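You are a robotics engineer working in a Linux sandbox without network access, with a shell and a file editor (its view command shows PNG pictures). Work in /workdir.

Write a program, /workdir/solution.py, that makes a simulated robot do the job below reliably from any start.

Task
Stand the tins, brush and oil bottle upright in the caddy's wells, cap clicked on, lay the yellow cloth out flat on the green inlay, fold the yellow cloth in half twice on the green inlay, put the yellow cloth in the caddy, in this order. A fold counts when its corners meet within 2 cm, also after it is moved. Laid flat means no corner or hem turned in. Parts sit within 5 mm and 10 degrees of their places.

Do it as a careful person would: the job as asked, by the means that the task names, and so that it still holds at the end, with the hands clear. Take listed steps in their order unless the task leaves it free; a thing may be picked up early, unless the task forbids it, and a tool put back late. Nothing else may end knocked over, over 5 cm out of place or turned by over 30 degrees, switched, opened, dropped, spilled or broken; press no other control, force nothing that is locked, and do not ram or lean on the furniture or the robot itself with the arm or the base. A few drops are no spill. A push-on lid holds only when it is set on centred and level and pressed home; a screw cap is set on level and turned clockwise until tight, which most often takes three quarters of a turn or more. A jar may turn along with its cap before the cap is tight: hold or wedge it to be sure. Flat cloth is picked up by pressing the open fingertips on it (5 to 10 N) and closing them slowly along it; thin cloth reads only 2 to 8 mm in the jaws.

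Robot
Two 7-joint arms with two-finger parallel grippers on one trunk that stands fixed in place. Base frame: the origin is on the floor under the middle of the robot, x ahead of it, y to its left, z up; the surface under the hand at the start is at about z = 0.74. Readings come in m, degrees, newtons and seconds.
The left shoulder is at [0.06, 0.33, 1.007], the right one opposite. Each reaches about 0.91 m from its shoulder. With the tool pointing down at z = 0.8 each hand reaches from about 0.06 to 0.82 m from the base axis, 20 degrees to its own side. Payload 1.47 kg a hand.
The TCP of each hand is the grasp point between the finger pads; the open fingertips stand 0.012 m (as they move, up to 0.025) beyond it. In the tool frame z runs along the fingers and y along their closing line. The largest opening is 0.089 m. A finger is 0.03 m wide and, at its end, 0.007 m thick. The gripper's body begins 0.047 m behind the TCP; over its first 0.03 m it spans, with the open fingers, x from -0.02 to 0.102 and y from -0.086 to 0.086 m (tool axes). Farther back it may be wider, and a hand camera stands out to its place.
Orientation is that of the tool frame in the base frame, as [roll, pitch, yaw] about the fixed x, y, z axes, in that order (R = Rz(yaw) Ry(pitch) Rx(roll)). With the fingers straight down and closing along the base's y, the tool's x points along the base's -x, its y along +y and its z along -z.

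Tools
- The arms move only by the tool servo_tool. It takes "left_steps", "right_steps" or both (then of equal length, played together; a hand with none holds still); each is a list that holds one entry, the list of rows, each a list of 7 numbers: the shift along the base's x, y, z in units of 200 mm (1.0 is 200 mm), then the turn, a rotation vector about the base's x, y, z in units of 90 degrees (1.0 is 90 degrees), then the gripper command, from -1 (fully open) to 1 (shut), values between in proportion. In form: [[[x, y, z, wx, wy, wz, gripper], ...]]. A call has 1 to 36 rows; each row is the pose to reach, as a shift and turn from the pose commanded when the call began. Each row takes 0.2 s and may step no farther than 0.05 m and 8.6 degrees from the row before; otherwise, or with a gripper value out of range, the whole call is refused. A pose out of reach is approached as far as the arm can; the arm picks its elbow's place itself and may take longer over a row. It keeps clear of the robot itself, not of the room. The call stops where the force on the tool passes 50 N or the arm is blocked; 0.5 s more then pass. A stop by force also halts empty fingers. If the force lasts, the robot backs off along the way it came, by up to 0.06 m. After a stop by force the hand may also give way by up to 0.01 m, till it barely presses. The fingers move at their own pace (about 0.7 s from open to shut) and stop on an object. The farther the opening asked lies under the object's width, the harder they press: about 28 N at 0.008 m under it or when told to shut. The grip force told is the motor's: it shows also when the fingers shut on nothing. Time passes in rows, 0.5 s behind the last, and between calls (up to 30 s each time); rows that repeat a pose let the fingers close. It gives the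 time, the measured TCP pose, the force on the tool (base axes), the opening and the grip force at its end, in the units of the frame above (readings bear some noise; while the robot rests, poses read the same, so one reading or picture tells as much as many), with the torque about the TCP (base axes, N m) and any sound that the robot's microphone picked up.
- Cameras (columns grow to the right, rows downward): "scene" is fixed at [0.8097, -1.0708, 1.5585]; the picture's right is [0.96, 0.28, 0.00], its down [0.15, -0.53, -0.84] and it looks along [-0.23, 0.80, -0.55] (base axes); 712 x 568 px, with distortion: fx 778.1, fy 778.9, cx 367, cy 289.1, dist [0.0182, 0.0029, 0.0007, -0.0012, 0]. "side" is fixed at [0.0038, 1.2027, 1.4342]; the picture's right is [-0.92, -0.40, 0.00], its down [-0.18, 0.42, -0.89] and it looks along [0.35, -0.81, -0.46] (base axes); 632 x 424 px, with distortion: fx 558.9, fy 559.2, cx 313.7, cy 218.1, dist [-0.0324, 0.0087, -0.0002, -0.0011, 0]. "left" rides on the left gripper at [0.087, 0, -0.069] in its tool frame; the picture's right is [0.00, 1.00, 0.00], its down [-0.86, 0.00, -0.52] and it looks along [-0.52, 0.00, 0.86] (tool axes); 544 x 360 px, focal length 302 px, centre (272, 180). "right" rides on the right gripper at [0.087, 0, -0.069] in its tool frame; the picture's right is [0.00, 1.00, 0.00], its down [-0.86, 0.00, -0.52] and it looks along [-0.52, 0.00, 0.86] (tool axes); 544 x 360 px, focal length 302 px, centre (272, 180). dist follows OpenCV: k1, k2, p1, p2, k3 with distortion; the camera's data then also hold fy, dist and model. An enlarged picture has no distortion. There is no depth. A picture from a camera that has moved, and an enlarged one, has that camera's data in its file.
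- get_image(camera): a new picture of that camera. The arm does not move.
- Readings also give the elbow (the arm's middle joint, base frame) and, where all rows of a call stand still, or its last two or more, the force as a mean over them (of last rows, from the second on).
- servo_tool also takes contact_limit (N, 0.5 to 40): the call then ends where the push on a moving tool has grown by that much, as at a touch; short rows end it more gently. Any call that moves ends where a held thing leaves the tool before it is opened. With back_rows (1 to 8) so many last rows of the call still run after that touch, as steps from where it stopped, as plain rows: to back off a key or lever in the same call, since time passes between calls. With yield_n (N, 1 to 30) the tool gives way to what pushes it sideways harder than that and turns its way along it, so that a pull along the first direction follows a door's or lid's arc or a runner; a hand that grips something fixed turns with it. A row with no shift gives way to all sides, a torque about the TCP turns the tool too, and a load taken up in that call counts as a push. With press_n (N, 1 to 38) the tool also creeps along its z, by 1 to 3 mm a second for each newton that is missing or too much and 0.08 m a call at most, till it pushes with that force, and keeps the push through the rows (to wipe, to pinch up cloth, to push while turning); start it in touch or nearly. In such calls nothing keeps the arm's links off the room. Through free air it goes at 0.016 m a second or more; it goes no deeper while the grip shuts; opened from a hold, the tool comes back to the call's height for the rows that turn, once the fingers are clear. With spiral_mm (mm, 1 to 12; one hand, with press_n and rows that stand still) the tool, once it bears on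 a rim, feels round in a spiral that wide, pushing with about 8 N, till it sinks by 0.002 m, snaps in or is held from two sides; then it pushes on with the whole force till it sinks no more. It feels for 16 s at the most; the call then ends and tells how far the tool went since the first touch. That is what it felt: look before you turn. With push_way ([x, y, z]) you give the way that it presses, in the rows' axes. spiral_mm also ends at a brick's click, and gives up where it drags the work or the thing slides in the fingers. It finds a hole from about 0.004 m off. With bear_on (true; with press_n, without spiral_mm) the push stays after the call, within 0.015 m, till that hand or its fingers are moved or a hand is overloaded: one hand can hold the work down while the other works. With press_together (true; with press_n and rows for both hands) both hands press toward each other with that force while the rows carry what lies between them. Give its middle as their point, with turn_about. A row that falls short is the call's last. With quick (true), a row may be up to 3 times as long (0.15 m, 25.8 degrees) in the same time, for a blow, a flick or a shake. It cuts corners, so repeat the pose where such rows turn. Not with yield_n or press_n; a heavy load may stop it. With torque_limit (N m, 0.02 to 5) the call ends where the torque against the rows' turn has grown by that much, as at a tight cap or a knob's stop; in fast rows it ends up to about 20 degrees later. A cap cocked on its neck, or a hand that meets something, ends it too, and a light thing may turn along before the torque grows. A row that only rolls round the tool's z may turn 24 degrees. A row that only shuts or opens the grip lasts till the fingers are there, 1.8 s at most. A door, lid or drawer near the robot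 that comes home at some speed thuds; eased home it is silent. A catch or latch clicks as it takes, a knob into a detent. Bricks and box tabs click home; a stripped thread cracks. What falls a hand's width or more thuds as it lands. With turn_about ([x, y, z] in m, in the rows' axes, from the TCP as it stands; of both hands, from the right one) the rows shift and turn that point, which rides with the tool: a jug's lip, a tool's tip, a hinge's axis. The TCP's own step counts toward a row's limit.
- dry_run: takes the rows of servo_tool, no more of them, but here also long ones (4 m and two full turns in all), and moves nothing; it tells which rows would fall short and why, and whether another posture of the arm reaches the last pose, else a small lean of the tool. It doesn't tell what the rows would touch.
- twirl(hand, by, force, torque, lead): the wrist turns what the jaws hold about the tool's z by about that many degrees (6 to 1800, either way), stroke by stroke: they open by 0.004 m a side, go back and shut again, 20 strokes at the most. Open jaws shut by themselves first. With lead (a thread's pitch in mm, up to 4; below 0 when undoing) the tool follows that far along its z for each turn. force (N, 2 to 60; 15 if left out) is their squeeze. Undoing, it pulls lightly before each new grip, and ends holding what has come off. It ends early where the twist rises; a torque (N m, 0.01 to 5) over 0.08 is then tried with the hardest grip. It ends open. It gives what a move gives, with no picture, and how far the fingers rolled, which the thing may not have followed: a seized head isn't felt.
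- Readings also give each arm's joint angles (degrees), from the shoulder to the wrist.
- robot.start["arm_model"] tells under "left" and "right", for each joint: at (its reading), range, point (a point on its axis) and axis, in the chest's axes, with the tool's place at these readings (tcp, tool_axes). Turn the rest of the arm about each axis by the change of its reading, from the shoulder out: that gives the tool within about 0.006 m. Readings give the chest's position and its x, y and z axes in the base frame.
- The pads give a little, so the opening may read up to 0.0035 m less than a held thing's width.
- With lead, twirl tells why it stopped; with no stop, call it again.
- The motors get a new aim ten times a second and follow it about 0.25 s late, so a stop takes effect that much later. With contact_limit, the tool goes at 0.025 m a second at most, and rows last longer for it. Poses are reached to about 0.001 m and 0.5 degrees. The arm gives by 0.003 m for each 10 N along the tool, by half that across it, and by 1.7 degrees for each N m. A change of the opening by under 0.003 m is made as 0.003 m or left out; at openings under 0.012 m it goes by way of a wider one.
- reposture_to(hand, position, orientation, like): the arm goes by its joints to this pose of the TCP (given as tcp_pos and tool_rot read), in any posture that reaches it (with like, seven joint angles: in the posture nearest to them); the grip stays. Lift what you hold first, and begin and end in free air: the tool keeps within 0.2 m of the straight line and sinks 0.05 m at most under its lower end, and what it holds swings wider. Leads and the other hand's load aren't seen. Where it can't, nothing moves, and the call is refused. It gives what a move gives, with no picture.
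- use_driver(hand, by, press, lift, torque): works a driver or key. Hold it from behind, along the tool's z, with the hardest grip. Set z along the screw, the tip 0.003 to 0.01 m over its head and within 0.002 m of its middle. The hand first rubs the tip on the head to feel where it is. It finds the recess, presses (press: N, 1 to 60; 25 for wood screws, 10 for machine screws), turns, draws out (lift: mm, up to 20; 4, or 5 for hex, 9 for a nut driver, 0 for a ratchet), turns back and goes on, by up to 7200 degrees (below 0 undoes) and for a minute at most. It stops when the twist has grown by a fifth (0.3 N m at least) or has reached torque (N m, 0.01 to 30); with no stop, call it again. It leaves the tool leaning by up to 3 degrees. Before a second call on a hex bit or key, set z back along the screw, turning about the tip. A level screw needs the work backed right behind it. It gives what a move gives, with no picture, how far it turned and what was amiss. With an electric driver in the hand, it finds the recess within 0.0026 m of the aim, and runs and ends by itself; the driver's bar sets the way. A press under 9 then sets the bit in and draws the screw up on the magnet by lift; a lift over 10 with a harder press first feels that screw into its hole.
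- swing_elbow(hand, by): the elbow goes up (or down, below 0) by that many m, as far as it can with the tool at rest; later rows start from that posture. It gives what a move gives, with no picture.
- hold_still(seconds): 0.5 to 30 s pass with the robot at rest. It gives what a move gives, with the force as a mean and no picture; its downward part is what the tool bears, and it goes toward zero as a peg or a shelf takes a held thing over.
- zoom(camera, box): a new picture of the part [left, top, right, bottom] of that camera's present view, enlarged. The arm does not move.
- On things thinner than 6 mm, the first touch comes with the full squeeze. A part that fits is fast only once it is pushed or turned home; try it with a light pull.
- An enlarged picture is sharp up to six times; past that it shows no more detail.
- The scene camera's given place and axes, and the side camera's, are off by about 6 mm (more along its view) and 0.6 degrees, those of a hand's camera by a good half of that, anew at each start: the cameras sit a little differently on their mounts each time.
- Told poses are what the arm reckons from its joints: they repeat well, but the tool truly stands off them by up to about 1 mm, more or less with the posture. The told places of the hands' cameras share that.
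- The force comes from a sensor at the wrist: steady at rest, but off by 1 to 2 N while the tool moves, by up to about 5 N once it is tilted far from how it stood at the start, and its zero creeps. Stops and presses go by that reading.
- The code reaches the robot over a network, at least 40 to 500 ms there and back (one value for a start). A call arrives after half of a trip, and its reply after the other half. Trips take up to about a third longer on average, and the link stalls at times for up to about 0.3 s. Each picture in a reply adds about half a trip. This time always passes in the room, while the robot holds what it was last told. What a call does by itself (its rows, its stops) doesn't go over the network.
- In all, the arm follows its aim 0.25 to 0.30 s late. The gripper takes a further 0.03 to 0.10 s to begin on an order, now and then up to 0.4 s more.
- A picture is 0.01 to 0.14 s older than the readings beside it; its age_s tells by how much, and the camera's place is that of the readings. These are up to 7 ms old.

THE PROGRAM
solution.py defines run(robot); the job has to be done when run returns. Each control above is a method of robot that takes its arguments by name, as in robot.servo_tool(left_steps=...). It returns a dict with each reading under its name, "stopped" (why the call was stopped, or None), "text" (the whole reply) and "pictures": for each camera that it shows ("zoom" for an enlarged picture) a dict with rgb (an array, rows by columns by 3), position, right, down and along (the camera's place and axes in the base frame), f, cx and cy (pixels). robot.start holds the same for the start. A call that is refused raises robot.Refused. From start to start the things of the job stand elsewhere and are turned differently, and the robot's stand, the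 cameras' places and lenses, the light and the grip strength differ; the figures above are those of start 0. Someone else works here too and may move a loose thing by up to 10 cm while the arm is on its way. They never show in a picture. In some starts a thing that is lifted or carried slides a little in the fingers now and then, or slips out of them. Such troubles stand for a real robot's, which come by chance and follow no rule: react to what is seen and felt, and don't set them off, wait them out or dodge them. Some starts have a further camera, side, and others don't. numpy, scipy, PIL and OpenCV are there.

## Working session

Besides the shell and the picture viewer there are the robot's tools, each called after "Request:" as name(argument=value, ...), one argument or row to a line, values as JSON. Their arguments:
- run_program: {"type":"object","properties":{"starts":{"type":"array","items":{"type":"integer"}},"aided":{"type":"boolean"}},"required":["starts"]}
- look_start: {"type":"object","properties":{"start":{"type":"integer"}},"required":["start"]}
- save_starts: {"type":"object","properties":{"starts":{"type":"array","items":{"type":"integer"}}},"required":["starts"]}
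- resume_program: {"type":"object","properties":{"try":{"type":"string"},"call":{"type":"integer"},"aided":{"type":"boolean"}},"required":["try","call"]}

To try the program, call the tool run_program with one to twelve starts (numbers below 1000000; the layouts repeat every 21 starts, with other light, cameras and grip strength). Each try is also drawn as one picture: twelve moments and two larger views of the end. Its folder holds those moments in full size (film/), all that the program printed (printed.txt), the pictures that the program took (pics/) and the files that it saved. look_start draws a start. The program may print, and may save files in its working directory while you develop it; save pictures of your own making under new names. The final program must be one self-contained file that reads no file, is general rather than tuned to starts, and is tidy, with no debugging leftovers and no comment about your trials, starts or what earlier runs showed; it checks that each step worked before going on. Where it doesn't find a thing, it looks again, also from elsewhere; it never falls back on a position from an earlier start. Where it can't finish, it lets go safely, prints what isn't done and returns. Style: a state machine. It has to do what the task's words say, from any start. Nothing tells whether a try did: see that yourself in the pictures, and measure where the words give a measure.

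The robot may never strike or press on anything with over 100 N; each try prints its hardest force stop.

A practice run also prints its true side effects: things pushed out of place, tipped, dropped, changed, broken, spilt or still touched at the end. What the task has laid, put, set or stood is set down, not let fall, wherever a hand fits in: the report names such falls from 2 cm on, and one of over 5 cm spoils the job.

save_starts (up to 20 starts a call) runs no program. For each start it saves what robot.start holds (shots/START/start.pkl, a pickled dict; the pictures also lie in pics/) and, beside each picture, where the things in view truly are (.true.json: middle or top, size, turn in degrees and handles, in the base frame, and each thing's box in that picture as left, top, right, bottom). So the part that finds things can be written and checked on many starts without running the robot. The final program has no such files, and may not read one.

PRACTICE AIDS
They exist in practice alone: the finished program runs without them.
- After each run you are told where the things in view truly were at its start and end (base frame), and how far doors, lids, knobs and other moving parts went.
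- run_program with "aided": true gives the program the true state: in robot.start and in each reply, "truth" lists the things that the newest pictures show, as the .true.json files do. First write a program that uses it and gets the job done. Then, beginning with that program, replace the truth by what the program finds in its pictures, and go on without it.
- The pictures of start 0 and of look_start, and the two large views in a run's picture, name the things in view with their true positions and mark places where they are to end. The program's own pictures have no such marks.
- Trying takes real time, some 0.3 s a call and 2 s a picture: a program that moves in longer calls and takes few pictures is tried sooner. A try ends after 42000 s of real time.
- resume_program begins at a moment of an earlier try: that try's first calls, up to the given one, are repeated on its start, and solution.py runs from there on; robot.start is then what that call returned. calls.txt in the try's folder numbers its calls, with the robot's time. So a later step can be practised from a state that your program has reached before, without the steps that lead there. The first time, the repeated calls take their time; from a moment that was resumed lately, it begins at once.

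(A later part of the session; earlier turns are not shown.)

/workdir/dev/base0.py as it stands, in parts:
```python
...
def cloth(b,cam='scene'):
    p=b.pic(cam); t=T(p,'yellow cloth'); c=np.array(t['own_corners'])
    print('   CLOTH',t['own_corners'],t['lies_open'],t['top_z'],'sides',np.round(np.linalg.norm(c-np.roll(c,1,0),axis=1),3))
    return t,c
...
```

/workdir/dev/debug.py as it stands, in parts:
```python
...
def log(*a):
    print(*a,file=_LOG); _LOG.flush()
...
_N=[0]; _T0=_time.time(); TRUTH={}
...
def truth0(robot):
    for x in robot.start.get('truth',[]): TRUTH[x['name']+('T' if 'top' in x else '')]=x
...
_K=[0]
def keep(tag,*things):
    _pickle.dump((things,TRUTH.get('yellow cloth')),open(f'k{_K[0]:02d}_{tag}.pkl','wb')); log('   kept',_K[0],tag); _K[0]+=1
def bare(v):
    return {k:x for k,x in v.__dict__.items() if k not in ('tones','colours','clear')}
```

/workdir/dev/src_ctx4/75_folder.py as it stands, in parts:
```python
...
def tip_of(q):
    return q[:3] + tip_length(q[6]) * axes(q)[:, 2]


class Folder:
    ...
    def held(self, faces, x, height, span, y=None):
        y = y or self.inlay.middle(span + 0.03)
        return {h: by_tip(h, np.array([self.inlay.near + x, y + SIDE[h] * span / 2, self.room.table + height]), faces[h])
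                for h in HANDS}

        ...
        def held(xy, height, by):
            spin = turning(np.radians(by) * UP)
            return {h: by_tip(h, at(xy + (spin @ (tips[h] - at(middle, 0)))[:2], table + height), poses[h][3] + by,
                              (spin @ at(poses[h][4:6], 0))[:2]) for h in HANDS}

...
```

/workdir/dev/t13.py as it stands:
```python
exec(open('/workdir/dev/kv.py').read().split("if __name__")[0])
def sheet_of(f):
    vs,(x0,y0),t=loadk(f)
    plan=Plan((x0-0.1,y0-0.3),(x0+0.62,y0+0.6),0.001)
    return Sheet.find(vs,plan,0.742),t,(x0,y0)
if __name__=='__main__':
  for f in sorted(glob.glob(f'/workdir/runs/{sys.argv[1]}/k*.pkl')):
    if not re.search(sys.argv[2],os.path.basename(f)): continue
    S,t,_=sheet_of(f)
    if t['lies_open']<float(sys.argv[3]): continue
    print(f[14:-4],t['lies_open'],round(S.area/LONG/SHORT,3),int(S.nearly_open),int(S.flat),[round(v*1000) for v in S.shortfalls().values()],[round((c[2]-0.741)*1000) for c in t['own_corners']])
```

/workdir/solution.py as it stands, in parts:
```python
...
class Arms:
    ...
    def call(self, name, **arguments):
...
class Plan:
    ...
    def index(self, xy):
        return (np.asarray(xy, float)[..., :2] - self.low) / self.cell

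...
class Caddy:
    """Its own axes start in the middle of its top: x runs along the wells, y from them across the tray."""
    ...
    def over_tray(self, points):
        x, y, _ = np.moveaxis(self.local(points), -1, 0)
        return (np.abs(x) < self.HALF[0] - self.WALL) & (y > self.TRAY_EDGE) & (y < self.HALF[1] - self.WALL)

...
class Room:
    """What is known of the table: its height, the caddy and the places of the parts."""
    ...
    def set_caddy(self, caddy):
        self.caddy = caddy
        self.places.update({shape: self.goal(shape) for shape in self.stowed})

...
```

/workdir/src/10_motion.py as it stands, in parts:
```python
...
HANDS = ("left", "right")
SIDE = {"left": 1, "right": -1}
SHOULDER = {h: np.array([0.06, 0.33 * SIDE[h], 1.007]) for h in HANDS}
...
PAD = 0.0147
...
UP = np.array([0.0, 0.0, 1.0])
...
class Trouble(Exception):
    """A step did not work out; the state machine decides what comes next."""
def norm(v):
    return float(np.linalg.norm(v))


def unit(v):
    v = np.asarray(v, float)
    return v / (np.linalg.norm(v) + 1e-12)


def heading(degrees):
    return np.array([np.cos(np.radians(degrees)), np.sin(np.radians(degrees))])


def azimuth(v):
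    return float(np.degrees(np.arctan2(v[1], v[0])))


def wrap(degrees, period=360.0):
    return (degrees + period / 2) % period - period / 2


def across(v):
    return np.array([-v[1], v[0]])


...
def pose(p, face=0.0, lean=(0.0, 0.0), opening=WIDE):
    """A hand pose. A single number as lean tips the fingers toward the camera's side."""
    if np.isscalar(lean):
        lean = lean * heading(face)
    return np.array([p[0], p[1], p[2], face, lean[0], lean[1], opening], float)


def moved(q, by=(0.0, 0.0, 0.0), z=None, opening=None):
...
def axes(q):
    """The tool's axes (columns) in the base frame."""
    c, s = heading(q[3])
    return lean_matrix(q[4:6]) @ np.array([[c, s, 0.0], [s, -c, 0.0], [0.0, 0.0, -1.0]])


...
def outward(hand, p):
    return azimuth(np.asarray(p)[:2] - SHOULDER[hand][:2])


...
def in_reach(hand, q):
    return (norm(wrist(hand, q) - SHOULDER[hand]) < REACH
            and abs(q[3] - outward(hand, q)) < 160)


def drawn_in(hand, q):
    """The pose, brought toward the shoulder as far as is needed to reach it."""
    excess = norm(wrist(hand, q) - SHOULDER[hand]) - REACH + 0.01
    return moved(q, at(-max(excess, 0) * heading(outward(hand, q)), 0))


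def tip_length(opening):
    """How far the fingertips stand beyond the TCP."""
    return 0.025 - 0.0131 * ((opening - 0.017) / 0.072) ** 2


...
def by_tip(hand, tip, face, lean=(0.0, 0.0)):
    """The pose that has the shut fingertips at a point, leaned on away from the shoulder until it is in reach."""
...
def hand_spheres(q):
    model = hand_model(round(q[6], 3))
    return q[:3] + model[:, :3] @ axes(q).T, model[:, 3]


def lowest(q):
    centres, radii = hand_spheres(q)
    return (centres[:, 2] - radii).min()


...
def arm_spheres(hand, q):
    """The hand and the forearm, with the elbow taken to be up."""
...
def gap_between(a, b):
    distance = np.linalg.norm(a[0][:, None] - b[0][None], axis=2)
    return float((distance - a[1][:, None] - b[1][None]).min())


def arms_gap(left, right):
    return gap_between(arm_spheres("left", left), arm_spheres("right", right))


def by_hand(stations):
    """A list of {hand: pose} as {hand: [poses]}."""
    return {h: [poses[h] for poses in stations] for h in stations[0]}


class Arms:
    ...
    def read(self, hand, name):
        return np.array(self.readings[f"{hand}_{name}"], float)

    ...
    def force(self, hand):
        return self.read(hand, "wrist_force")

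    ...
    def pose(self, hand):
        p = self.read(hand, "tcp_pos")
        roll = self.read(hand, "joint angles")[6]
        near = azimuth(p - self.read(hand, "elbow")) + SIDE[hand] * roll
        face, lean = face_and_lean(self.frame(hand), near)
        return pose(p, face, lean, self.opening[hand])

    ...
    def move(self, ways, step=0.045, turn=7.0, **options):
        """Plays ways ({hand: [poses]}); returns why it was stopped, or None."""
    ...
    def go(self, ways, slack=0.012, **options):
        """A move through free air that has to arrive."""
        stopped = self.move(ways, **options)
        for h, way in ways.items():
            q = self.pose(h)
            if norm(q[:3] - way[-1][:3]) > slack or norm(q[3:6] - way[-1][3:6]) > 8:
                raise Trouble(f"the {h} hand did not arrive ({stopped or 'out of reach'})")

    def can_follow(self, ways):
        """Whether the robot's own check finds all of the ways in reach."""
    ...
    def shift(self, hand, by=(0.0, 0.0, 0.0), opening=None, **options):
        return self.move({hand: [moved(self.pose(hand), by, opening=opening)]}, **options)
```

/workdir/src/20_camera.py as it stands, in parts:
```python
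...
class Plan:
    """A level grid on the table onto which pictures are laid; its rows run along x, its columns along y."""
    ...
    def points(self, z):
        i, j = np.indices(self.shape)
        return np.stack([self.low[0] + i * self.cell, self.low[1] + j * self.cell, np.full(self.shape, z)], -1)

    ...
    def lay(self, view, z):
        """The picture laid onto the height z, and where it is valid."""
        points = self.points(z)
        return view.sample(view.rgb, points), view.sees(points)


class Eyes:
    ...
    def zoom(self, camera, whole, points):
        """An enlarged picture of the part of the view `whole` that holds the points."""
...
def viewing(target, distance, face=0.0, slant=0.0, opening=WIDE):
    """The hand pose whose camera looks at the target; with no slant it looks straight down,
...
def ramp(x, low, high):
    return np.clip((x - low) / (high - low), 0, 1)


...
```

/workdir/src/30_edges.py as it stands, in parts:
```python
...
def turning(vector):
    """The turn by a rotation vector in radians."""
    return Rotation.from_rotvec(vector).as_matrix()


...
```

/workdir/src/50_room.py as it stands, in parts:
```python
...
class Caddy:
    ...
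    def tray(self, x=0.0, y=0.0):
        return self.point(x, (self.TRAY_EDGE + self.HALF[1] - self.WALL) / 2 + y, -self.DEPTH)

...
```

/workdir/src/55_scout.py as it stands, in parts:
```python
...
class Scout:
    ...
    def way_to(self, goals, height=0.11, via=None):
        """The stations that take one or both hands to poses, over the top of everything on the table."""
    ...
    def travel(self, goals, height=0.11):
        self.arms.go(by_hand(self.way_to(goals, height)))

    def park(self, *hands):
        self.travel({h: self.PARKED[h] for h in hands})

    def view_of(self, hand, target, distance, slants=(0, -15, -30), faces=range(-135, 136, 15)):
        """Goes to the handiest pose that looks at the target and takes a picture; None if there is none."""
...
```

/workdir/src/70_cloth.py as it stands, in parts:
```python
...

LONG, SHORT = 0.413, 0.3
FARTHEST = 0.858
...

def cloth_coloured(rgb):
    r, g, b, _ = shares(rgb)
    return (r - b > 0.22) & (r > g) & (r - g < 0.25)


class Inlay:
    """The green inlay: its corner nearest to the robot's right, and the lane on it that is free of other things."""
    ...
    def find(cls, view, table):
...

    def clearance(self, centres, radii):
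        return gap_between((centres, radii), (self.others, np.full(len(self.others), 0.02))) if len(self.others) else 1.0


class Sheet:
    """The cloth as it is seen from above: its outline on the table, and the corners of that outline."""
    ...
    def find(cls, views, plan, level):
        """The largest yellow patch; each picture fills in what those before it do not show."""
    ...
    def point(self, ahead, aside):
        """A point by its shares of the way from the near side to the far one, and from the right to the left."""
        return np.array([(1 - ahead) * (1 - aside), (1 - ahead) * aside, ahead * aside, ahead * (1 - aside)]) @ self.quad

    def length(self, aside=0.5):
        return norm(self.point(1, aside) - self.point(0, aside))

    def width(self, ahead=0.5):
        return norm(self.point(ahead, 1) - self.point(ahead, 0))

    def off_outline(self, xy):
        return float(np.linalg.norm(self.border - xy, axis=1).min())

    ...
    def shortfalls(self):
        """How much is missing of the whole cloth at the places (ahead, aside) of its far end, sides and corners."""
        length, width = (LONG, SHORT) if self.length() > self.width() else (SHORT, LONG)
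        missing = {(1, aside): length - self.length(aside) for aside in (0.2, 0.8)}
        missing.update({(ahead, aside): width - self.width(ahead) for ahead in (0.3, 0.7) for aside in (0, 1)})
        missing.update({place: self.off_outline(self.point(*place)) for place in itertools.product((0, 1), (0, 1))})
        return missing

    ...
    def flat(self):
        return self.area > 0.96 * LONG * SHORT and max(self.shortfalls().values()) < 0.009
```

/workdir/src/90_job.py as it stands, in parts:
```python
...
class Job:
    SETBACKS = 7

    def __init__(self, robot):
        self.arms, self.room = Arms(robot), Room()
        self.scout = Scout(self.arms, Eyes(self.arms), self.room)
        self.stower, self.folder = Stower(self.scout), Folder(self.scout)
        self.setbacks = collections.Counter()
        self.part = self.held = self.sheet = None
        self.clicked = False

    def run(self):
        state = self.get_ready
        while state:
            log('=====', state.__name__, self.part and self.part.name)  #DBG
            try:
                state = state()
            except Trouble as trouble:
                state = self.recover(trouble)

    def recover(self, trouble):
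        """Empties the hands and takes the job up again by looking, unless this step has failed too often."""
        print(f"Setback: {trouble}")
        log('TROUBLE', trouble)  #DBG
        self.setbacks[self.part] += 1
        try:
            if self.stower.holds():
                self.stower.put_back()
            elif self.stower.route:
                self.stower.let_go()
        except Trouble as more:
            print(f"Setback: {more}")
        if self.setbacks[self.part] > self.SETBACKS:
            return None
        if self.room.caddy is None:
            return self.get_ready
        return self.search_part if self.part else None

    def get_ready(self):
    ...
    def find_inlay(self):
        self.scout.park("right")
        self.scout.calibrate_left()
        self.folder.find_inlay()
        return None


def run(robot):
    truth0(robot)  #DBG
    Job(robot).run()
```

View /workdir/dev/a.png

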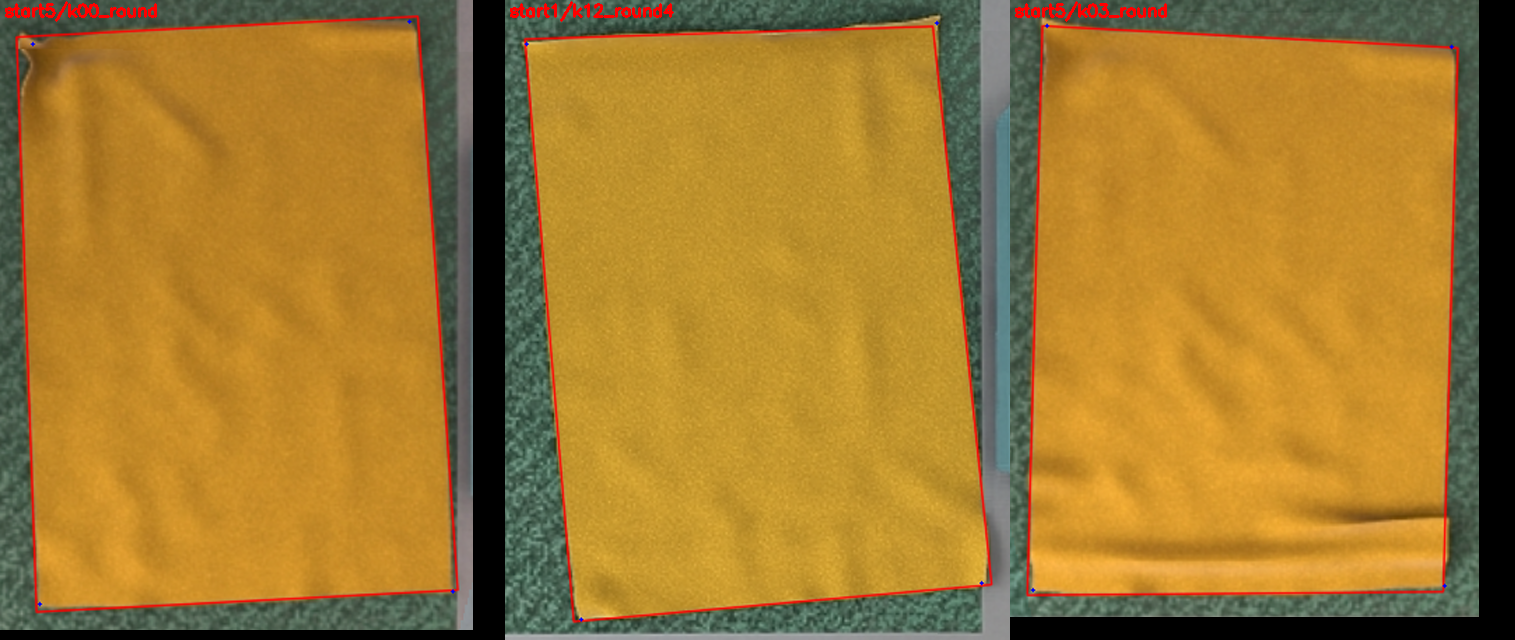

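```bash
cd /workdir && python - <<'E'
s=open('src/70_cloth.py').read()
s=s.replace("LONG, SHORT = 0.413, 0.3","LONG, SHORT = 0.412, 0.297")
s=s.replace("self.off_outline(self.point(*place)) for place","self.off_outline(self.point(*place)) - 0.002 for place")
s=s.replace("self.area > 0.96 * LONG * SHORT and max(self.shortfalls().values()) < 0.009","self.area > 0.97 * LONG * SHORT and max(self.shortfalls().values()) < 0.009")
s=s.replace('''    def clearance(self, centres''','''    def overhang(self, points):
        """How far points lie beyond the lane's near, right and left border."""
        return np.array([self.near - points[:, 0].min(), self.right - points[:, 1].min(), points[:, 1].max() - self.left])

    def clearance(self, centres''')
open('src/70_cloth.py','w').write(s)
E
cat > src/75_pincher.py <<'E'


# ----------------------------------------------------------------------------
# Looking at the cloth, pinching it and letting it go
# ----------------------------------------------------------------------------

# Where the cloth is pinched, the azimuth along which the jaws had best close, and from how wide.
Pinch = collections.namedtuple("Pinch", "point way opening")
DOWN = [0, 0, -1]
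P = dict(w=0.046, a=0.015, b=0.012, slide=0.04, h=0.003, wf=0.044, w2=0.07, af=0.018, press2=12, off1=0.002, off2=0.004)  #DBG


def pinching(pinch, level, face, lean):
    """The pose whose fingertips rest on both sides of the pinch's point."""
    q = pose((0, 0, 0), face, lean, pinch.opening)
    heel = -PAD * np.clip(lean / 8, -1, 1)
    q[:3] = at(pinch.point, level) - axes(q) @ [heel, 0, tip_length(pinch.opening)]
    q[:2] -= 0.008 * np.clip(lean / 15, -1, 1) * heading(face)
    return q


def resting(hand, q, level, by=(0.0, 0.0), opening=0.0):
    """The pose with its tips shifted, and its lowest point at a level."""
    q = moved(by_tip(hand, at(tip_of(q)[:2] + by, level + 0.003), q[3], q[4:6]), opening=opening)
    return moved(q, UP * (level - lowest(q)))


class Hold:
    """The poses in which both hands have the cloth, to be carried about as one."""

    def __init__(self, poses, table):
        self.poses, self.table = poses, table
        left, right = (tip_of(poses[h])[:2] for h in HANDS)
        self.middle, self.span, self.line = (left + right) / 2, norm(left - right), azimuth(left - right)

    def at(self, xy, height, line=90.0):
        """The poses with their middle over xy, and the left hand at the azimuth `line` from the right one."""
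        turn = wrap(line - self.line)
        spin, half = turning(np.radians(turn) * UP), heading(line) * self.span / 2
        return {h: by_tip(h, at(xy + SIDE[h] * half, self.table + height), q[3] + turn, (spin @ at(q[4:6], 0))[:2])
                for h, q in self.poses.items()}

    def lifting(self, xy, height):
        """The stations that lift the cloth and turn it on the way to xy, till the hands stand abreast."""
        first = min(height, 0.15)
        return [self.at(self.middle + share * (xy - self.middle), first + share * (height - first),
                        self.line + share * wrap(90 - self.line)) for share in np.linspace(0, 1, 6)]


class Pincher:
    def __init__(self, scout):
        self.scout, self.arms, self.eyes, self.room = scout, scout.arms, scout.eyes, scout.room
        self.inlay = None

    def overview(self, xy):
        view = self.scout.view_of("left", at(xy, self.room.table), 0.48, (0, -8, -16, -24), (0,))
        if view is None:
            raise Trouble("the left hand cannot look at the inlay")
        return view

    def find_inlay(self):
        for x, y in ((-0.09, 0.3), (-0.15, 0.2), (0.0, 0.35)):
            self.inlay = Inlay.find(self.overview(self.room.caddy.top[:2] + (x, y)), self.room.table)
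            if self.inlay:
                log('   inlay', self.inlay.near, self.inlay.right, self.inlay.left, len(self.inlay.others), self.room.caddy.top, self.room.caddy.yaw, self.eyes.correction['left'].tolist())  #DBG
                return
        raise Trouble("the inlay was not found")

    def look(self):
        """The cloth as it lies now, from as many places as it takes to see all of it."""
        inlay, level = self.inlay, self.room.table + 0.002
        plan = Plan((inlay.near - 0.1, inlay.right - 0.3), (inlay.near + 0.62, inlay.right + 0.6), 0.001)
        spots = np.array([(0.17, 0.18), (0.05, 0.18), (0.3, 0.18), (0.2, -0.02), (0.2, 0.38)]) + (inlay.near, inlay.right)
        self.scout.travel({"left": viewing(at(spots[0], level), 0.48), "right": Scout.PARKED["right"]})
        views = []
        for spot in spots:
            views.append(self.overview(spot))
            sheet = Sheet.find(views, plan, level)
            if sheet and sheet.whole:
                break
        if sheet is None:
            raise Trouble("the cloth was not found")
        if len(views) == 1:
            low, high = sheet.border.min(0) - 0.015, sheet.border.max(0) + 0.015
            views.insert(0, self.eyes.zoom("left", views[0], np.array([at(low, level), at(high, level)])))
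            sheet = Sheet.find(views, plan, level) or sheet
        logsheet(self, sheet, views)  #DBG
        return sheet

    def trails(self):
        """Whether the scene camera shows cloth at the table's edge."""
        inlay, view = self.inlay, self.eyes.look("scene")
        strip = Plan((inlay.near - 0.05, inlay.right - 0.02), (inlay.near + 0.005, inlay.left + 0.02), 0.004)
        return cloth_coloured(strip.lay(view, self.room.table)[0] * (view.grey.mean() / view.grey)).sum() > 12

    def stances(self, hand, pinch, turn=0.0, offs=(0,)):
        """Poses for a pinch with their costs, cheapest first; the hand has to be free to turn on by `turn`."""
        found, out = [], outward(hand, pinch.point)
        for off, side in itertools.product(offs, (90, -90)):
            face = out + wrap(pinch.way + off + side - out)
            for lean in (0, 6, -6, 12, -12, 18, 24, 30, 36, 42, 48):
                q = pinching(pinch, self.room.table, face, lean)
                if abs(face - out) < 160 and abs(face + turn - out) < 155 and in_reach(hand, q):
                    centres, radii = hand_spheres(moved(q, 0.004 * UP))
                    if min(self.room.clearance(centres, radii), self.inlay.clearance(centres, radii)) > 0.0035:
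                        found.append((abs(off) / 25 + abs(lean) / 20 + abs(face + turn / 2 - out) / 300, q))
        return sorted(found, key=lambda f: f[0])[:30]

    def holds_for(self, pinches, xy, height, offs=(0,)):
        """The handiest holds at two pinches, {hand: pinch}, that can be lifted to over xy: [(cost, hold)]."""
        turn = wrap(90 - azimuth(pinches["left"].point - pinches["right"].point))
        options = [[(cost, q, arm_spheres(h, q)) for cost, q in self.stances(h, pinches[h], turn, offs)] for h in HANDS]
        found = []
        for (a, left, first), (b, right, second) in sorted(itertools.product(*options), key=lambda o: o[0][0] + o[1][0])[:150]:
            hold = Hold({"left": left, "right": right}, self.room.table)
            gap = gap_between(first, second)
            if gap > 0.015 and all(abs(left[3] - h.poses["left"][3]) + abs(right[3] - h.poses["right"][3]) > 40 for _, h in found):
                gap = min([gap] + [arms_gap(*poses.values()) for poses in hold.lifting(xy, height)])
                found += [(a + b + 20 * max(0, 0.04 - gap), hold)] * (gap > 0.01)
            if len(found) == 3:
                break
        return found

    def approach(self, poses, onward=()):
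        """Brings the hands to just over poses, each from its own side, if the arms can go there and onward."""
        over = {h: moved(q, 0.03 * UP) for h, q in poses.items()}
        aside = {h: drawn_in(h, moved(q, (-0.04, 0.1 * SIDE[h], 0.1))) for h, q in over.items()}
        for via in (None, aside):
            way = self.scout.way_to(over, via=via)
            apart = len(poses) == 1 or all(arms_gap(station["left"], station["right"]) > 0.012 for station in way)
            if apart and self.arms.can_follow(by_hand(way + [poses, *onward])):
                self.arms.go(by_hand(way))
                return True
        return False

    def press(self, poses, force, **options):
        """Comes down from just over poses and presses the fingertips on the cloth."""
        self.arms.go({h: [moved(q, 0.008 * UP)] for h, q in poses.items()}, step=0.012)
        self.arms.move({h: [self.arms.pose(h)] * 2 for h in poses}, press_n=force, push_way=DOWN, **options)

    def holds(self, hand):
        return 0.0012 < self.arms.width(hand) < 0.02 and self.arms.opening[hand] < 0.001

    def pinch(self, poses, force, drift=np.zeros(3), lift=0.025):
        """Presses the open fingertips on the cloth, shuts them slowly and lifts it a little."""
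        arms = self.arms
        self.press(poses, force)
        arms.move({h: [moved(arms.pose(h), share * drift, opening=q[6] * (1 - share)) for share in (*np.linspace(0, 1, 9), 1, 1)]
                   for h, q in poses.items()}, press_n=force, push_way=DOWN)
        arms.move({h: [arms.pose(h)] * 3 for h in poses}, press_n=3, push_way=DOWN)
        arms.move({h: [moved(arms.pose(h), share * lift * UP) for share in (0.4, 1)] for h in poses})
        log('   PINCH', force, [arms.width(h) for h in poses], [q[3:].round(3).tolist() for q in poses.values()])  #DBG
        return all(self.holds(h) for h in poses)

    def carry(self, stations, **options):
        self.arms.go(by_hand(stations), **options)
        if not all(self.holds(h) for h in stations[0]):
            raise Trouble("the cloth has slipped out")

    def lowered(self, poses, height):
        return {h: resting(h, q, self.room.table + height) for h, q in poses.items()}

    def let_go(self, hands, level, stroke=(0.0, 0.0)):
        """Opens the jaws, strokes the pinched bit down with their tips at a level, and lifts them."""
        arms, ways = self.arms, {}
        for h in hands:
            q = arms.pose(h)
            way = [resting(h, q, level, share * np.array(stroke), 0.02) for share in (0.33, 0.67, 1)]
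            ways[h] = way + [moved(way[-1], 0.05 * UP)]
        arms.move({h: [moved(arms.pose(h), opening=0.014)] for h in hands})
        arms.move(ways)

    def set_down(self, hands=HANDS):
        """Lowers what the hands hold onto the inlay, where they are, and lets go."""
        self.arms.move(by_hand([self.lowered({h: self.arms.pose(h) for h in hands}, 0.012)]), step=0.02, contact_limit=8)
        self.let_go(hands, min(lowest(self.arms.pose(h)) for h in hands))

    def bring_back(self):
        """Draws cloth that one hand or both still hold over the inlay and sets it down there."""
        arms, inlay = self.arms, self.inlay
        hands = [h for h in HANDS if self.holds(h)]
        if hands:
            if len(hands) == 1:
                self.scout.park(*(h for h in HANDS if h not in hands))
            middle = np.mean([tip_of(arms.pose(h)) for h in hands], axis=0)
            spot = np.array([inlay.near + 0.28, inlay.middle(SHORT), self.room.table + 0.09])
            lift = UP * max(0, spot[2] - middle[2])
            arms.move({h: [by_tip(h, tip_of(arms.pose(h)) + by, *np.split(arms.pose(h)[3:6], [1])) for by in (lift, spot - middle)]
                       for h in hands}, step=0.03)
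            self.set_down(hands)
E
sed -i 's/\*np.split(arms.pose(h)\[3:6\], \[1\]))/arms.pose(h)[3], arms.pose(h)[4:6])/' src/75_pincher.py
git -C /workdir status >/dev/null 2>&1; mv src/75_folder.py dev/old_folder.py
cat > src/80_folder.py <<'E'


# ----------------------------------------------------------------------------
# Spreading, smoothing and folding the cloth, and putting it away
# ----------------------------------------------------------------------------

class Folder(Pincher):
    OFFS = (0, 15, -15, 30, -30, 45, -45, 60, -60, 75, -75)
    HIGH = 0.44

    def __init__(self, scout):
        super().__init__(scout)
        self.missed = []

    # Spreading

    @staticmethod
    def corner_pinch(corner, toward):
        """A pinch in a corner that closes square to its side that leads toward another corner."""
        inward = unit(corner.sides.sum(0))
        along, other = sorted(corner.sides, key=lambda side: -side @ unit(toward - corner.tip))
        if corner.sharp > 0.4 and abs(along @ other) < 0.35:
            return Pinch(corner.tip + P['a'] * along + P['b'] * other, azimuth(across(along)), P['w'])
        return Pinch(corner.tip + 0.022 * inward, azimuth(inward), 0.046)

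    def corner_pairs(self, sheet):
        """Corners for the left and the right hand, best the cloth's own that end a short side: [(score, a, b)]."""
        options = []
        corners = [c for c in sheet.corners if c.tip[0] > self.inlay.near - 0.02]
        for a, b in itertools.permutations(corners, 2):
            span, line = norm(a.tip - b.tip), unit(a.tip - b.tip)
            if span > 0.12 and abs(wrap(90 - azimuth(line))) < 115:
                between = b.tip + np.linspace(0.15, 0.85, 8)[:, None] * span * line
                edge = ramp(np.mean([sheet.off_outline(p) for p in between]), 0.018, 0.008) * max(a.sharp, b.sharp)
                ahead = ramp(-(sheet.middle - a.tip) @ across(line), 0.0, 0.05) * ramp(line[1], 0.3, 0.8)
                score = (1.5 * (a.sharp + b.sharp) + 5 * min(span, 0.3) - 2 * (span > LONG + 0.025)
                         + edge * (1.5 + 1.5 * ahead + 2.5 * ramp(abs(span - 0.285), 0.07, 0.035))
                         - sum(0.8 for p in self.missed for c in (a, b) if norm(p - c.tip) < 0.04))
                options.append((score, a, b))
        return sorted(options, key=lambda o: -o[0])

    def take_corners(self, sheet, xy):
        """Pinches the cloth at the best two corners that can be reached and lifted; None if it isn't held."""
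        pairs, options = self.corner_pairs(sheet), []
        for score, a, b in pairs[:30]:
            if len(options) < 8:
                pinches = {"left": self.corner_pinch(a, b.tip), "right": self.corner_pinch(b, a.tip)}
                options += [(score - 0.4 * cost, hold, a, b) for cost, hold in self.holds_for(pinches, xy, self.HIGH, self.OFFS)]
        for score, hold, a, b in sorted(options, key=lambda o: -o[0]):
            if self.approach(hold.poses, hold.lifting(xy, self.HIGH)):
                log('   choose', round(score, 2), round(pairs[0][0], 2), round(hold.line), [(c.tip.round(3).tolist(), round(c.sharp, 2)) for c in (a, b)])  #DBG
                self.missed += [a.tip, b.tip]
                if self.pinch(hold.poses, 7):
                    return hold
                self.missed = self.missed[:-2] + [c.tip for h, c in zip(HANDS, (a, b)) if not self.holds(h)]
                self.set_down()
                return None
        self.fetch(sheet)
        return None

    def fetch(self, sheet):
        """Draws the cloth toward the near middle of the lane with one hand, so that other corners come in reach."""
        inlay = self.inlay
        goal = np.array([inlay.near + 0.15, inlay.middle(SHORT)])
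        inner = sheet.border[::25] + 0.03 * np.array([unit(sheet.middle - p) for p in sheet.border[::25]])
        spots = [p for p in inner if p[0] > inlay.near + 0.01 and all(norm(p - other) > 0.04 for other in self.missed)]
        by = goal - sheet.middle if norm(goal - sheet.middle) > 0.05 else np.array([0.1, 0.0])
        for spot, hand in itertools.product(sorted(spots, key=lambda p: -p @ by)[:12], HANDS):
            for _, q in self.stances(hand, Pinch(spot, azimuth(by), 0.05), 0, self.OFFS)[:1]:
                end = np.maximum(spot + by, (inlay.near + 0.04, inlay.right + 0.04))
                there = {hand: by_tip(hand, at(end, self.room.table + 0.06), q[3], q[4:6])}
                self.scout.park(*HANDS)
                if self.approach({hand: q}, [there]):
                    self.missed.append(spot)
                    if self.pinch({hand: q}, 9, lift=0.05):
                        self.carry([there], step=0.03)
                    return self.set_down([hand])
        raise Trouble("no part of the cloth can be reached")

    def farthest(self, hold, y):
        """The greatest x to which the hold can be brought on the table, along the line y."""
        return min(SHOULDER[h][0] + np.sqrt(FARTHEST ** 2 - (y + SIDE[h] * hold.span / 2 - SHOULDER[h][1]) ** 2) for h in HANDS)

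    def spread(self, sheet):
        """Lifts the cloth by two corners, pulls it taut and draws it over the table's edge onto the inlay."""
        arms, inlay, table = self.arms, self.inlay, self.room.table
        aloft = np.array([inlay.near + 0.06, inlay.middle(SHORT)])
        hold = self.take_corners(sheet, aloft)
        if hold is None:
            return
        self.carry(hold.lifting(aloft, self.HIGH))
        arms.move({h: [moved(arms.pose(h), (0, SIDE[h] * max(0.02, 0.48 - hold.span) / 2, 0))] for h in HANDS},
                  step=0.02, contact_limit=3)
        hold = Hold({h: arms.pose(h) for h in HANDS}, table)
        log('   TAUT', round(hold.span, 4), arms.force('left'), arms.force('right'))  #DBG
        by_short_side = abs(hold.span - 0.265) < 0.035
        hold.span = min(hold.span - 0.005, inlay.left - inlay.right - 0.04)
        y, hang = inlay.middle(hold.span + 0.03), (LONG if hold.span < 0.32 else SHORT) - 0.035
        limit = self.farthest(hold, y) - 0.025
        end = min(inlay.near + (hang + 0.02 if by_short_side else 0.24), limit)

        def over(x, height):
            return hold.at(np.array([x, y]), height)

        before, low = inlay.near - 0.06, hang - 0.06 if by_short_side else 0.16
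        self.carry([over(aloft[0], self.HIGH), over(before, self.HIGH)] + [over(before, low)] * 3)
        self.carry([over(before + share * (end - before), height)
                    for share, height in ((0.35, 0.6 * low), (0.75, 0.045), (0.95, 0.025))], step=0.03)
        while not by_short_side and end < min(limit, inlay.near + 0.4) and self.trails():
            end = min(end + 0.04, limit)
            self.carry([over(end - 0.015, 0.025)], step=0.02)
        self.carry([self.lowered(over(end, 0.0), 0.004)], step=0.02)
        logcloth2(self, 'laid')  #DBG
        self.let_go(HANDS, table + P['h'], (min(P['slide'], limit + 0.03 - end), 0))
        self.missed = []

    # Smoothing

    def sweep(self, sheet, place):
        """Holds the cloth down with one hand and rubs outward over a place of its border with the other,
        which rolls out a hem or corner that is turned up there."""
        arms, table = self.arms, self.room.table
        target = sheet.point(*place)
        way = unit(target - sheet.middle)
        hand, other = HANDS if way[1] > 0 else HANDS[::-1]
        beyond_border = np.clip(sheet.shortfalls()[place], 0.012, 0.04)
        pins = self.stances(other, Pinch(sheet.middle - 0.09 * way, azimuth(way), 0.0), 0, self.OFFS)
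        for reach in (beyond_border, beyond_border / 2, 0.0):
            ends = self.stances(hand, Pinch(target + reach * way, azimuth(way) + 90, 0.045), 0, self.OFFS[:5])
            for (_, end), (_, pin) in sorted(itertools.product(ends[:6], pins), key=lambda o: o[0][0] + o[1][0])[:40]:
                start = moved(end, at(-(reach + beyond_border + 0.025) * way, 0))
                poses = {h: start if h == hand else pin for h in HANDS}
                if arms_gap(*poses.values()) > 0.03 and self.approach(poses, [{**poses, hand: end}]):
                    log('   SWEEP', place, hand, end.round(3).tolist(), pin.round(3).tolist())  #DBG
                    self.press({other: pin}, 10, bear_on=True)
                    self.press({hand: start}, 4)
                    arms.move({hand: [moved(end, z=arms.pose(hand)[2])]}, step=0.012, press_n=4, push_way=DOWN)
                    arms.shift(hand, 0.04 * UP)
                    arms.shift(other, 0.04 * UP)
                    return

    def settle(self, sheet):
        """Presses the two far corners down, and draws the cloth by them till all of it is on the inlay."""
        arms, table = self.arms, self.room.table
        near, right, left = self.inlay.overhang(sheet.quad)
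        by = np.array([max(near + 0.006, 0.004), max(right + 0.004, 0) - max(left + 0.004, 0)])
        poses, ends = {}, {}
        for h, aside in zip(HANDS, (0.955, 0.045)):
            spot = sheet.point(0.97, aside)
            ends[h] = resting(h, by_tip(h, at(spot + by, table), 90 * SIDE[h]), table)
            poses[h] = moved(ends[h], at(-by, 0))
        if max(norm(q[4:6]) for q in ends.values()) < 56 and self.approach(poses, [ends]):
            self.press(poses, 6)
            arms.move({h: [moved(ends[h], z=arms.pose(h)[2])] for h in HANDS}, step=0.006, press_n=6, push_way=DOWN)
            arms.move({h: [moved(arms.pose(h), 0.04 * UP)] for h in HANDS})

    # Folding

    def fold(self, ends, opening, force, hang, steer):
        """Pinches up the cloth at both ends of a line, so that its halves hang together, and draws them
        over the table's edge onto the inlay; with `steer`, on round a bend until the fold faces the caddy.
        `ends` gives the line's ends for the left and the right hand, by the half that is to lie on top."""
        inlay = self.inlay
        y = inlay.right + 0.27 if steer else inlay.middle(SHORT)
        before, low, options = np.array([inlay.near - 0.06, y]), max(hang - 0.06, 0.06), []
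        for a, b in ends:
            line = unit(a - b)
            pinches = {"left": Pinch(a - P['af'] * line, azimuth(across(line)), opening),
                       "right": Pinch(b + P['af'] * line, azimuth(across(line)), opening)}
            options += self.holds_for(pinches, before, hang + 0.03)
        hold = next((hold for _, hold in sorted(options, key=lambda o: o[0])
                     if self.approach(hold.poses, hold.lifting(before, hang + 0.03))), None)
        if hold is None:
            raise Trouble("the line to be folded along cannot be reached")
        log('   FOLD line', round(hold.line, 1), hold.middle.round(4), round(hold.span, 4))  #DBG
        if not self.pinch(hold.poses, force):
            return self.set_down()
        logcloth2(self, 'pinched')  #DBG
        self.carry([hold.at(hold.middle, hang + 0.03, hold.line)] + hold.lifting(before, hang + 0.03)[1:]
                   + [hold.at(before, low)] * 3, step=0.025)
        over = inlay.near - 0.02 + hang
        way = [hold.at(np.array([inlay.near + 0.2 * hang, y]), 0.6 * low), hold.at(np.array([over, y]), 0.025)]
        if steer:
            radius = 0.1
            centre = np.array([over + 0.03, y - radius])
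            way += [hold.at(centre + radius * heading(line), 0.02, line) for line in range(90, -1, -15)]
            last = hold.at(np.array([self.room.caddy.tray()[0], np.clip(0, inlay.right + 0.06, inlay.right + 0.09)]), 0.015, 0)
        else:
            last = hold.at(np.array([over + 0.05, y]), 0.015)
        self.carry(way + [last, self.lowered(last, 0.008)], step=0.02)
        self.let_go(HANDS, self.room.table + 0.012, (0, -0.02) if steer else (0.02, 0))

    def fold_first(self, sheet):
        ends = [sheet.point(0, aside) + unit(sheet.point(1, aside) - sheet.point(0, aside))
                * ((LONG + sheet.length(aside)) / 4 - P['off1']) for aside in (1, 0)]
        self.fold([ends], P['wf'], 7, (LONG - P['wf']) / 2, False)

    def fold_second(self, sheet):
        near, far = sheet.point(0, 0.5), sheet.point(1, 0.5)
        aside = P['off2'] * across(unit(far - near))
        self.fold([(near - aside, far - aside), (far + aside, near + aside)], P['w2'], P['press2'], (SHORT - P['w2']) / 2, True)

    # Putting it away

    def stow(self, sheet):
        """Takes the folded cloth by the middle of its spine and draws it over the caddy's side into the tray."""
        caddy, table = self.room.caddy, self.room.table
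        spine = sheet.point(0.5, 0)
        way = unit(sheet.point(0.5, 1) - spine)
        turn = wrap(caddy.yaw + 90 - azimuth(way))
        self.scout.park("left")
        for _, q in self.stances("right", Pinch(spine + 0.0125 * way, azimuth(way), 0.045), turn)[:6]:
            lean = (turning(np.radians(turn) * UP) @ at(q[4:6], 0))[:2]
            stations = [{"right": by_tip("right", at(caddy.point(0, y), table + height), q[3] + turn, lean)}
                        for y, height in ((0.16, 0.07), (0.06, 0.07), (0.0, 0.06), (-0.025, 0.025), (-0.028, 0.016))]
            if self.approach({"right": q}, stations):
                if not self.pinch({"right": q}, 12, at(way * q[6] / 2, 0), 0.012):
                    return self.set_down(["right"])
                self.carry(stations, step=0.015)
                return self.let_go(["right"], caddy.tray()[2] + 0.01)
        raise Trouble("the folded cloth cannot be reached")
E
```

```text
(no output)
```

```bash
cd /workdir && python - <<'E'
s=open('src/75_pincher.py').read()
s=s.replace("self.middle, self.span, self.line = (left + right) / 2, norm(left - right), azimuth(left - right)",
 "self.middle, self.span, self.line = (left + right) / 2, norm(left - right), 90 + wrap(azimuth(left - right) - 90)")
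s=s.replace("turn = wrap(line - self.line)\n        spin","turn = line - self.line\n        spin")
s=s.replace("self.line + share * wrap(90 - self.line))","self.line + share * (90 - self.line))")
open('src/75_pincher.py','w').write(s)
s=open('src/80_folder.py').read()
old=s[s.index("        by_short_side = abs"):s.index("        self.carry([self.lowered(over(end")]
new='''        whole_length = sheet.nearly_open and abs(hold.span - 0.265) < 0.035
        hold.span = min(hold.span - 0.005, inlay.left - inlay.right - 0.04)
        y = inlay.middle(hold.span + 0.03)
        limit = self.farthest(hold, y) - 0.025
        last = min(inlay.near + LONG - 0.012, limit)
        end = last if whole_length else inlay.near + 0.23

        def over(x, height):
            return hold.at(np.array([x, y]), height)

        before, low = inlay.near - 0.06, 0.3 if whole_length else 0.16
        self.carry([over(aloft[0], self.HIGH), over(before, self.HIGH)] + [over(before, low)] * 3)
        self.carry([over(before + share * (end - before), height)
                    for share, height in ((0.35, 0.6 * low), (0.75, 0.045), (0.95, 0.025))], step=0.03)
        while end < last and self.trails():
            end = min(end + 0.06, last)
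            self.carry([over(end - 0.015, 0.025)], step=0.02)
'''
s=s.replace(old,new)
old=s[s.index("        near, right, left = self.inlay.overhang(sheet.quad)"):s.index("        if max(norm(q[4:6]) for q in ends")]
new='''        near, right, left = self.inlay.overhang(sheet.border)
        spots = {h: sheet.border[np.argmax(sheet.border @ (1, SIDE[h]))] - (0.011, 0.014 * SIDE[h]) for h in HANDS}
        room_ahead = min(farthest(h, spot[1]) - spot[0] for h, spot in spots.items())
        by = np.array([min(0.07 if near > 0.018 else max(near + 0.006, 0.004), room_ahead + 0.006),
                       max(right + 0.004, 0) - max(left + 0.004, 0)])
        ends = {h: resting(h, by_tip(h, at(spots[h] + by, table), 90 * SIDE[h]), table) for h in HANDS}
        poses = {h: moved(q, at(-by, 0)) for h, q in ends.items()}
        log('   SETTLE', by.round(4), [q.round(3).tolist() for q in ends.values()])  #DBG
'''
s=s.replace(old,new).replace("if max(norm(q[4:6]) for q in ends.values()) < 56 and self.approach","if by[0] >= 0 and self.approach")
old=s[s.index("    def farthest(self"):s.index("    def spread(self")]
s=s.replace(old,"")
s=s.replace("limit = self.farthest(hold, y) - 0.025","limit = min(farthest(h, y + SIDE[h] * hold.span / 2) for h in HANDS) - 0.025")
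old=s[s.index("    def fold(self"):s.index("        if hold is None:\n            raise Trouble(\"the line")]
new='''    def fold(self, left, right, opening, force, hang, steer):
        """Pinches up the cloth at both ends of a line, so that its halves hang together, and draws them
        over the table's edge onto the inlay; with `steer`, on round a bend until the fold faces the caddy."""
        inlay, line = self.inlay, unit(left - right)
        y = inlay.right + 0.27 if steer else inlay.middle(SHORT)
        before, low = np.array([inlay.near - 0.06, y]), max(hang - 0.06, 0.06)
        pinches = {"left": Pinch(left - P['af'] * line, azimuth(across(line)), opening),
                   "right": Pinch(right + P['af'] * line, azimuth(across(line)), opening)}
        hold = next((hold for _, hold in self.holds_for(pinches, before, hang + 0.03)
                     if self.approach(hold.poses, hold.lifting(before, hang + 0.03))), None)
'''
s=s.replace(old,new)
s=s.replace("self.fold([ends], P","self.fold(*ends, P")
s=s.replace("self.fold([(near - aside, far - aside), (far + aside, near + aside)], P","self.fold(far + aside, near + aside, P")
s+='''
    def in_tray(self):
        """The cloth as it is seen in the caddy, if all of it lies in the tray."""
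        caddy = self.room.caddy
        view = self.scout.view_of("right", caddy.tray(), 0.36)
        if view is None:
            raise Trouble("the right hand cannot look into the tray")
        plan = Plan(caddy.top[:2] - 0.25, caddy.top[:2] + 0.3, 0.001)
        sheet = Sheet.find([view], plan, caddy.tray()[2] + 0.004)
        logsheet(self, sheet, [view], 'tray')  #DBG
        inner = sheet and sheet.middle + 0.95 * (sheet.border - sheet.middle)
        return sheet if sheet and sheet.whole and all(caddy.over_tray(at(p, 0)) for p in inner[::10]) else None
'''
open('src/80_folder.py','w').write(s)

s=open('src/70_cloth.py').read()
s=s.replace('''def cloth_coloured''','''def farthest(hand, y):
    """The greatest x at which a hand can work on the table, along the line y."""
    return SHOULDER[hand][0] + np.sqrt(FARTHEST ** 2 - (y - SHOULDER[hand][1]) ** 2)


def cloth_coloured''')
s+='''
    def misfit(self, folds):
        """How far apart the corners are after one or two folds, by how much larger than due the cloth looks."""
        length, width = LONG / 2 + 0.003, SHORT if folds == 1 else SHORT / 2 + 0.003
        along = 2 * max(abs(self.length(aside) - length) for aside in (0.1, 0.9))
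        aside = folds * max(abs(self.width(ahead) - width) for ahead in (0.1, 0.9))
        return np.hypot(along, aside) + (self.area < 0.93 * length * width)
'''
open('src/70_cloth.py','w').write(s)

s=open('src/90_job.py').read()
s=s.replace('''        self.clicked = False

''','''        self.clicked = self.settled = self.done = False
        self.folds = self.rounds = 0
        self.swept = []

''',1)
s=s.replace('''                self.stower.let_go()
        except''','''                self.stower.let_go()
            elif self.folder.inlay:
                self.folder.bring_back()
        except''')
s=s.replace('''        return self.search_part if self.part else None
''','''        if self.part:
            return self.search_part
        return self.look_at_cloth if self.folder.inlay else self.find_inlay
''')
s=s.replace('''        self.folder.find_inlay()
        return None
''','''        self.folder.find_inlay()
        return self.look_at_cloth

    def look_at_cloth(self):
        """Checks the last step on the cloth, and goes back as far as is needed if it did not work."""
        sheet = self.sheet = self.folder.look()
        while self.folds and sheet.misfit(self.folds) > self.MISFIT:
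            self.folds -= 1
        if self.folds:
            return self.fold_cloth if self.folds == 1 else self.stow_cloth
        overhang = self.folder.inlay.overhang(sheet.border)
        if not self.settled and (sheet.flat or overhang[0] > 0.018):
            return self.settle_cloth
        if sheet.flat and sheet.length() > sheet.width() and overhang.max() < 0.008:
            return self.fold_cloth
        return self.sweep_cloth if self.place_to_sweep() else self.spread_cloth

    def place_to_sweep(self):
        missing = self.sheet.shortfalls() if self.sheet.nearly_open and len(self.swept) < 4 else {}
        places = [p for p in missing if missing[p] > 0.009 and p not in self.swept]
        return max(places, key=lambda p: missing[p] + 0.01 * p[0], default=None)

    def spread_cloth(self):
        self.rounds += 1
        if self.rounds > self.ROUNDS:
            return None
        self.swept, self.settled = [], False
        self.folder.spread(self.sheet)
        return self.look_at_cloth

    def sweep_cloth(self):
        self.swept.append(self.place_to_sweep())
        self.settled = False
        self.folder.sweep(self.sheet, self.swept[-1])
        return self.look_at_cloth

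    def settle_cloth(self):
        self.settled = True
        self.folder.settle(self.sheet)
        return self.look_at_cloth

    def fold_cloth(self):
        self.folds += 1
        (self.folder.fold_first if self.folds == 1 else self.folder.fold_second)(self.sheet)
        return self.look_at_cloth

    def stow_cloth(self):
        self.folder.stow(self.sheet)
        sheet = self.folder.in_tray()
        self.done = sheet is not None and sheet.misfit(2) < self.MISFIT
        return None if self.done else self.look_at_cloth
''')
s=s.replace("    SETBACKS = 7\n","    SETBACKS, ROUNDS, MISFIT = 7, 30, 0.04\n")
s=s.replace("log('=====', state.__name__, self.part and self.part.name)","log('=====', state.__name__, self.part and self.part.name, _N[0])")
open('src/90_job.py','w').write(s)
E
cat >> dev/debug.py <<'E'
def logsheet(F,S,views,tag='look'):
    keep(tag,[bare(v) for v in views],(F.inlay.near,F.inlay.right-0.33*(tag=='tray')))
    if S is None: return
    o=np.array([F.inlay.near,F.inlay.right]); t=TRUTH.get('yellow cloth'); s=''
    if t:
        c=np.array(t['own_corners']); d=np.linalg.norm(c[:,None]-c[None],axis=2)
        s=f" | open {t['lies_open']} c {((c-[*o,0.741])*1000).round().astype(int).tolist()} pairs {[round(1000*d[i,j]) for i,j in ((0,3),(1,2),(0,1),(2,3),(0,2),(1,3))]}"
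    log(f"   SHEET k{_K[0]-1} area {S.area/LONG/SHORT:.3f} L {[round(1000*S.length(a)) for a in (0.1,0.9)]} W {[round(1000*S.width(a)) for a in (0.1,0.9)]} short {[round(v*1000) for v in S.shortfalls().values()] if S.nearly_open else ''} over {(F.inlay.overhang(S.border)*1000).round().astype(int).tolist()}"+s)
def logcloth2(F,tag):
    if 'yellow cloth' not in TRUTH: return
    F.arms.call('get_image',camera='scene'); o=np.array([F.inlay.near,F.inlay.right,0.741])
    log('   ',tag,((np.array(TRUTH['yellow cloth']['own_corners'])-o)*1000).round().astype(int).tolist(),'tips',[((tip_of(F.arms.pose(h))-o)*1000).round().astype(int).tolist() for h in HANDS])
E
cat > dev/e9.py <<'E'
import random
def skip_parts(J):
    A=J.arms; J.get_ready(); J.scout.eyes.look('scene')
    b=TRUTH['dusting brush']; q=pinching(Pinch(np.array(b['centre'][:2]),0,0.035),0.743,b['yaw'],0)
    J.scout.travel({'right':q}); A.move({'right':[moved(q,opening=0)]*3})
    q2=pose([J.room.caddy.top[0]+0.0,J.room.caddy.top[1]-0.165,q[2]+0.001],0,0,0)
    A.go({'right':[moved(q,(0,0,0.13),opening=0),moved(q2,(0,0,0.13)),q2,moved(q2,opening=0.025),moved(q2,(0,0,0.15),opening=0.025)]})
class Lab(Job):
    LIMIT=2400; cycles=1
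    def get_ready(self):
        if self.room.caddy is None and not hasattr(self,'x'):
            self.x=1; skip_parts(Job0(self))
        return self.find_inlay
    def look_at_cloth(self):
        if _time.time()-_T0>self.LIMIT: print('time up'); return None
        return Job.look_at_cloth(self)
    def stow_cloth(self):
        if self.cycles: self.cycles-=1; self.folds=0; return self.spread_cloth
        return Job.stow_cloth(self)
class Job0:
    def __init__(self,J): self.arms,self.scout,self.room=J.arms,J.scout,J.room; self.get_ready=lambda:Job.get_ready(J)
def run(robot):
    truth0(robot); J=Lab(robot); J.run(); print('done',J.done,'rounds',J.rounds,int(_time.time()-_T0))
E
dev/mk.sh dev/e9.py; python -m pyflakes solution.py 2>/dev/null | head
cat > dev/t15.py <<'E'
# offline: what the planner would choose on kept pictures
import sys,time; sys.path.insert(0,'/workdir/dev')
from t13 import *
import t13
t13.log=lambda *a:None
class Fake: pass
def folder(x0,y0):
    room=Room(); room.set_caddy(Caddy((x0+0.24,y0-0.142,0.766),0)); sc=Fake(); sc.arms=sc.eyes=None; sc.room=room
    F=Folder(sc); F.inlay=Inlay(x0,y0,y0+0.415,np.zeros((0,3))); return F
ims=[];L=[]
for f in [g for a in sys.argv[3:] for g in sorted(glob.glob('/workdir/runs/'+a))]:
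    S,t,(x0,y0)=sheet_of(f)
    if S is None: continue
    F=folder(x0,y0); t0=time.time(); got=[]
    F.approach=lambda poses,onward:True
    F.pinch=lambda poses,force:True
    F.fetch=lambda s:None
    hold=F.take_corners(S,np.array([x0+0.06,F.inlay.middle(SHORT)]))
    im=S.picture[...,::-1].copy(); px=lambda p:tuple(np.round(S.plan.index(p)[::-1]).astype(int).tolist())
    for c in S.corners: cv2.circle(im,px(c.tip),int(3+7*c.sharp),(255,255,255),1)
    for k,c in enumerate(t['own_corners']): cv2.circle(im,px(np.array(c)),3,(255,0,255) if k<2 else (255,255,0),-1)
    if hold:
        for h,q in hold.poses.items():
            y=axes(q)[:2,1]*q[6]/2; cv2.line(im,px(tip_of(q)[:2]-y),px(tip_of(q)[:2]+y),(0,0,255) if h=='left' else (255,0,0),3)
    im=np.ascontiguousarray(im[70:590,250:760][::-1,::-1]); s=float(sys.argv[2])
    ims.append(cv2.resize(im,None,fx=s,fy=s,interpolation=cv2.INTER_AREA)); L.append(f[23:-4][:8]+f' {time.time()-t0:.1f}s')
sheet(ims,int(sys.argv[1]),'/workdir/dev/a.png',1,L)
E
python dev/t15.py 9 0.37 '01[01]_start*/k*round*'
```

```text
(no output)
```

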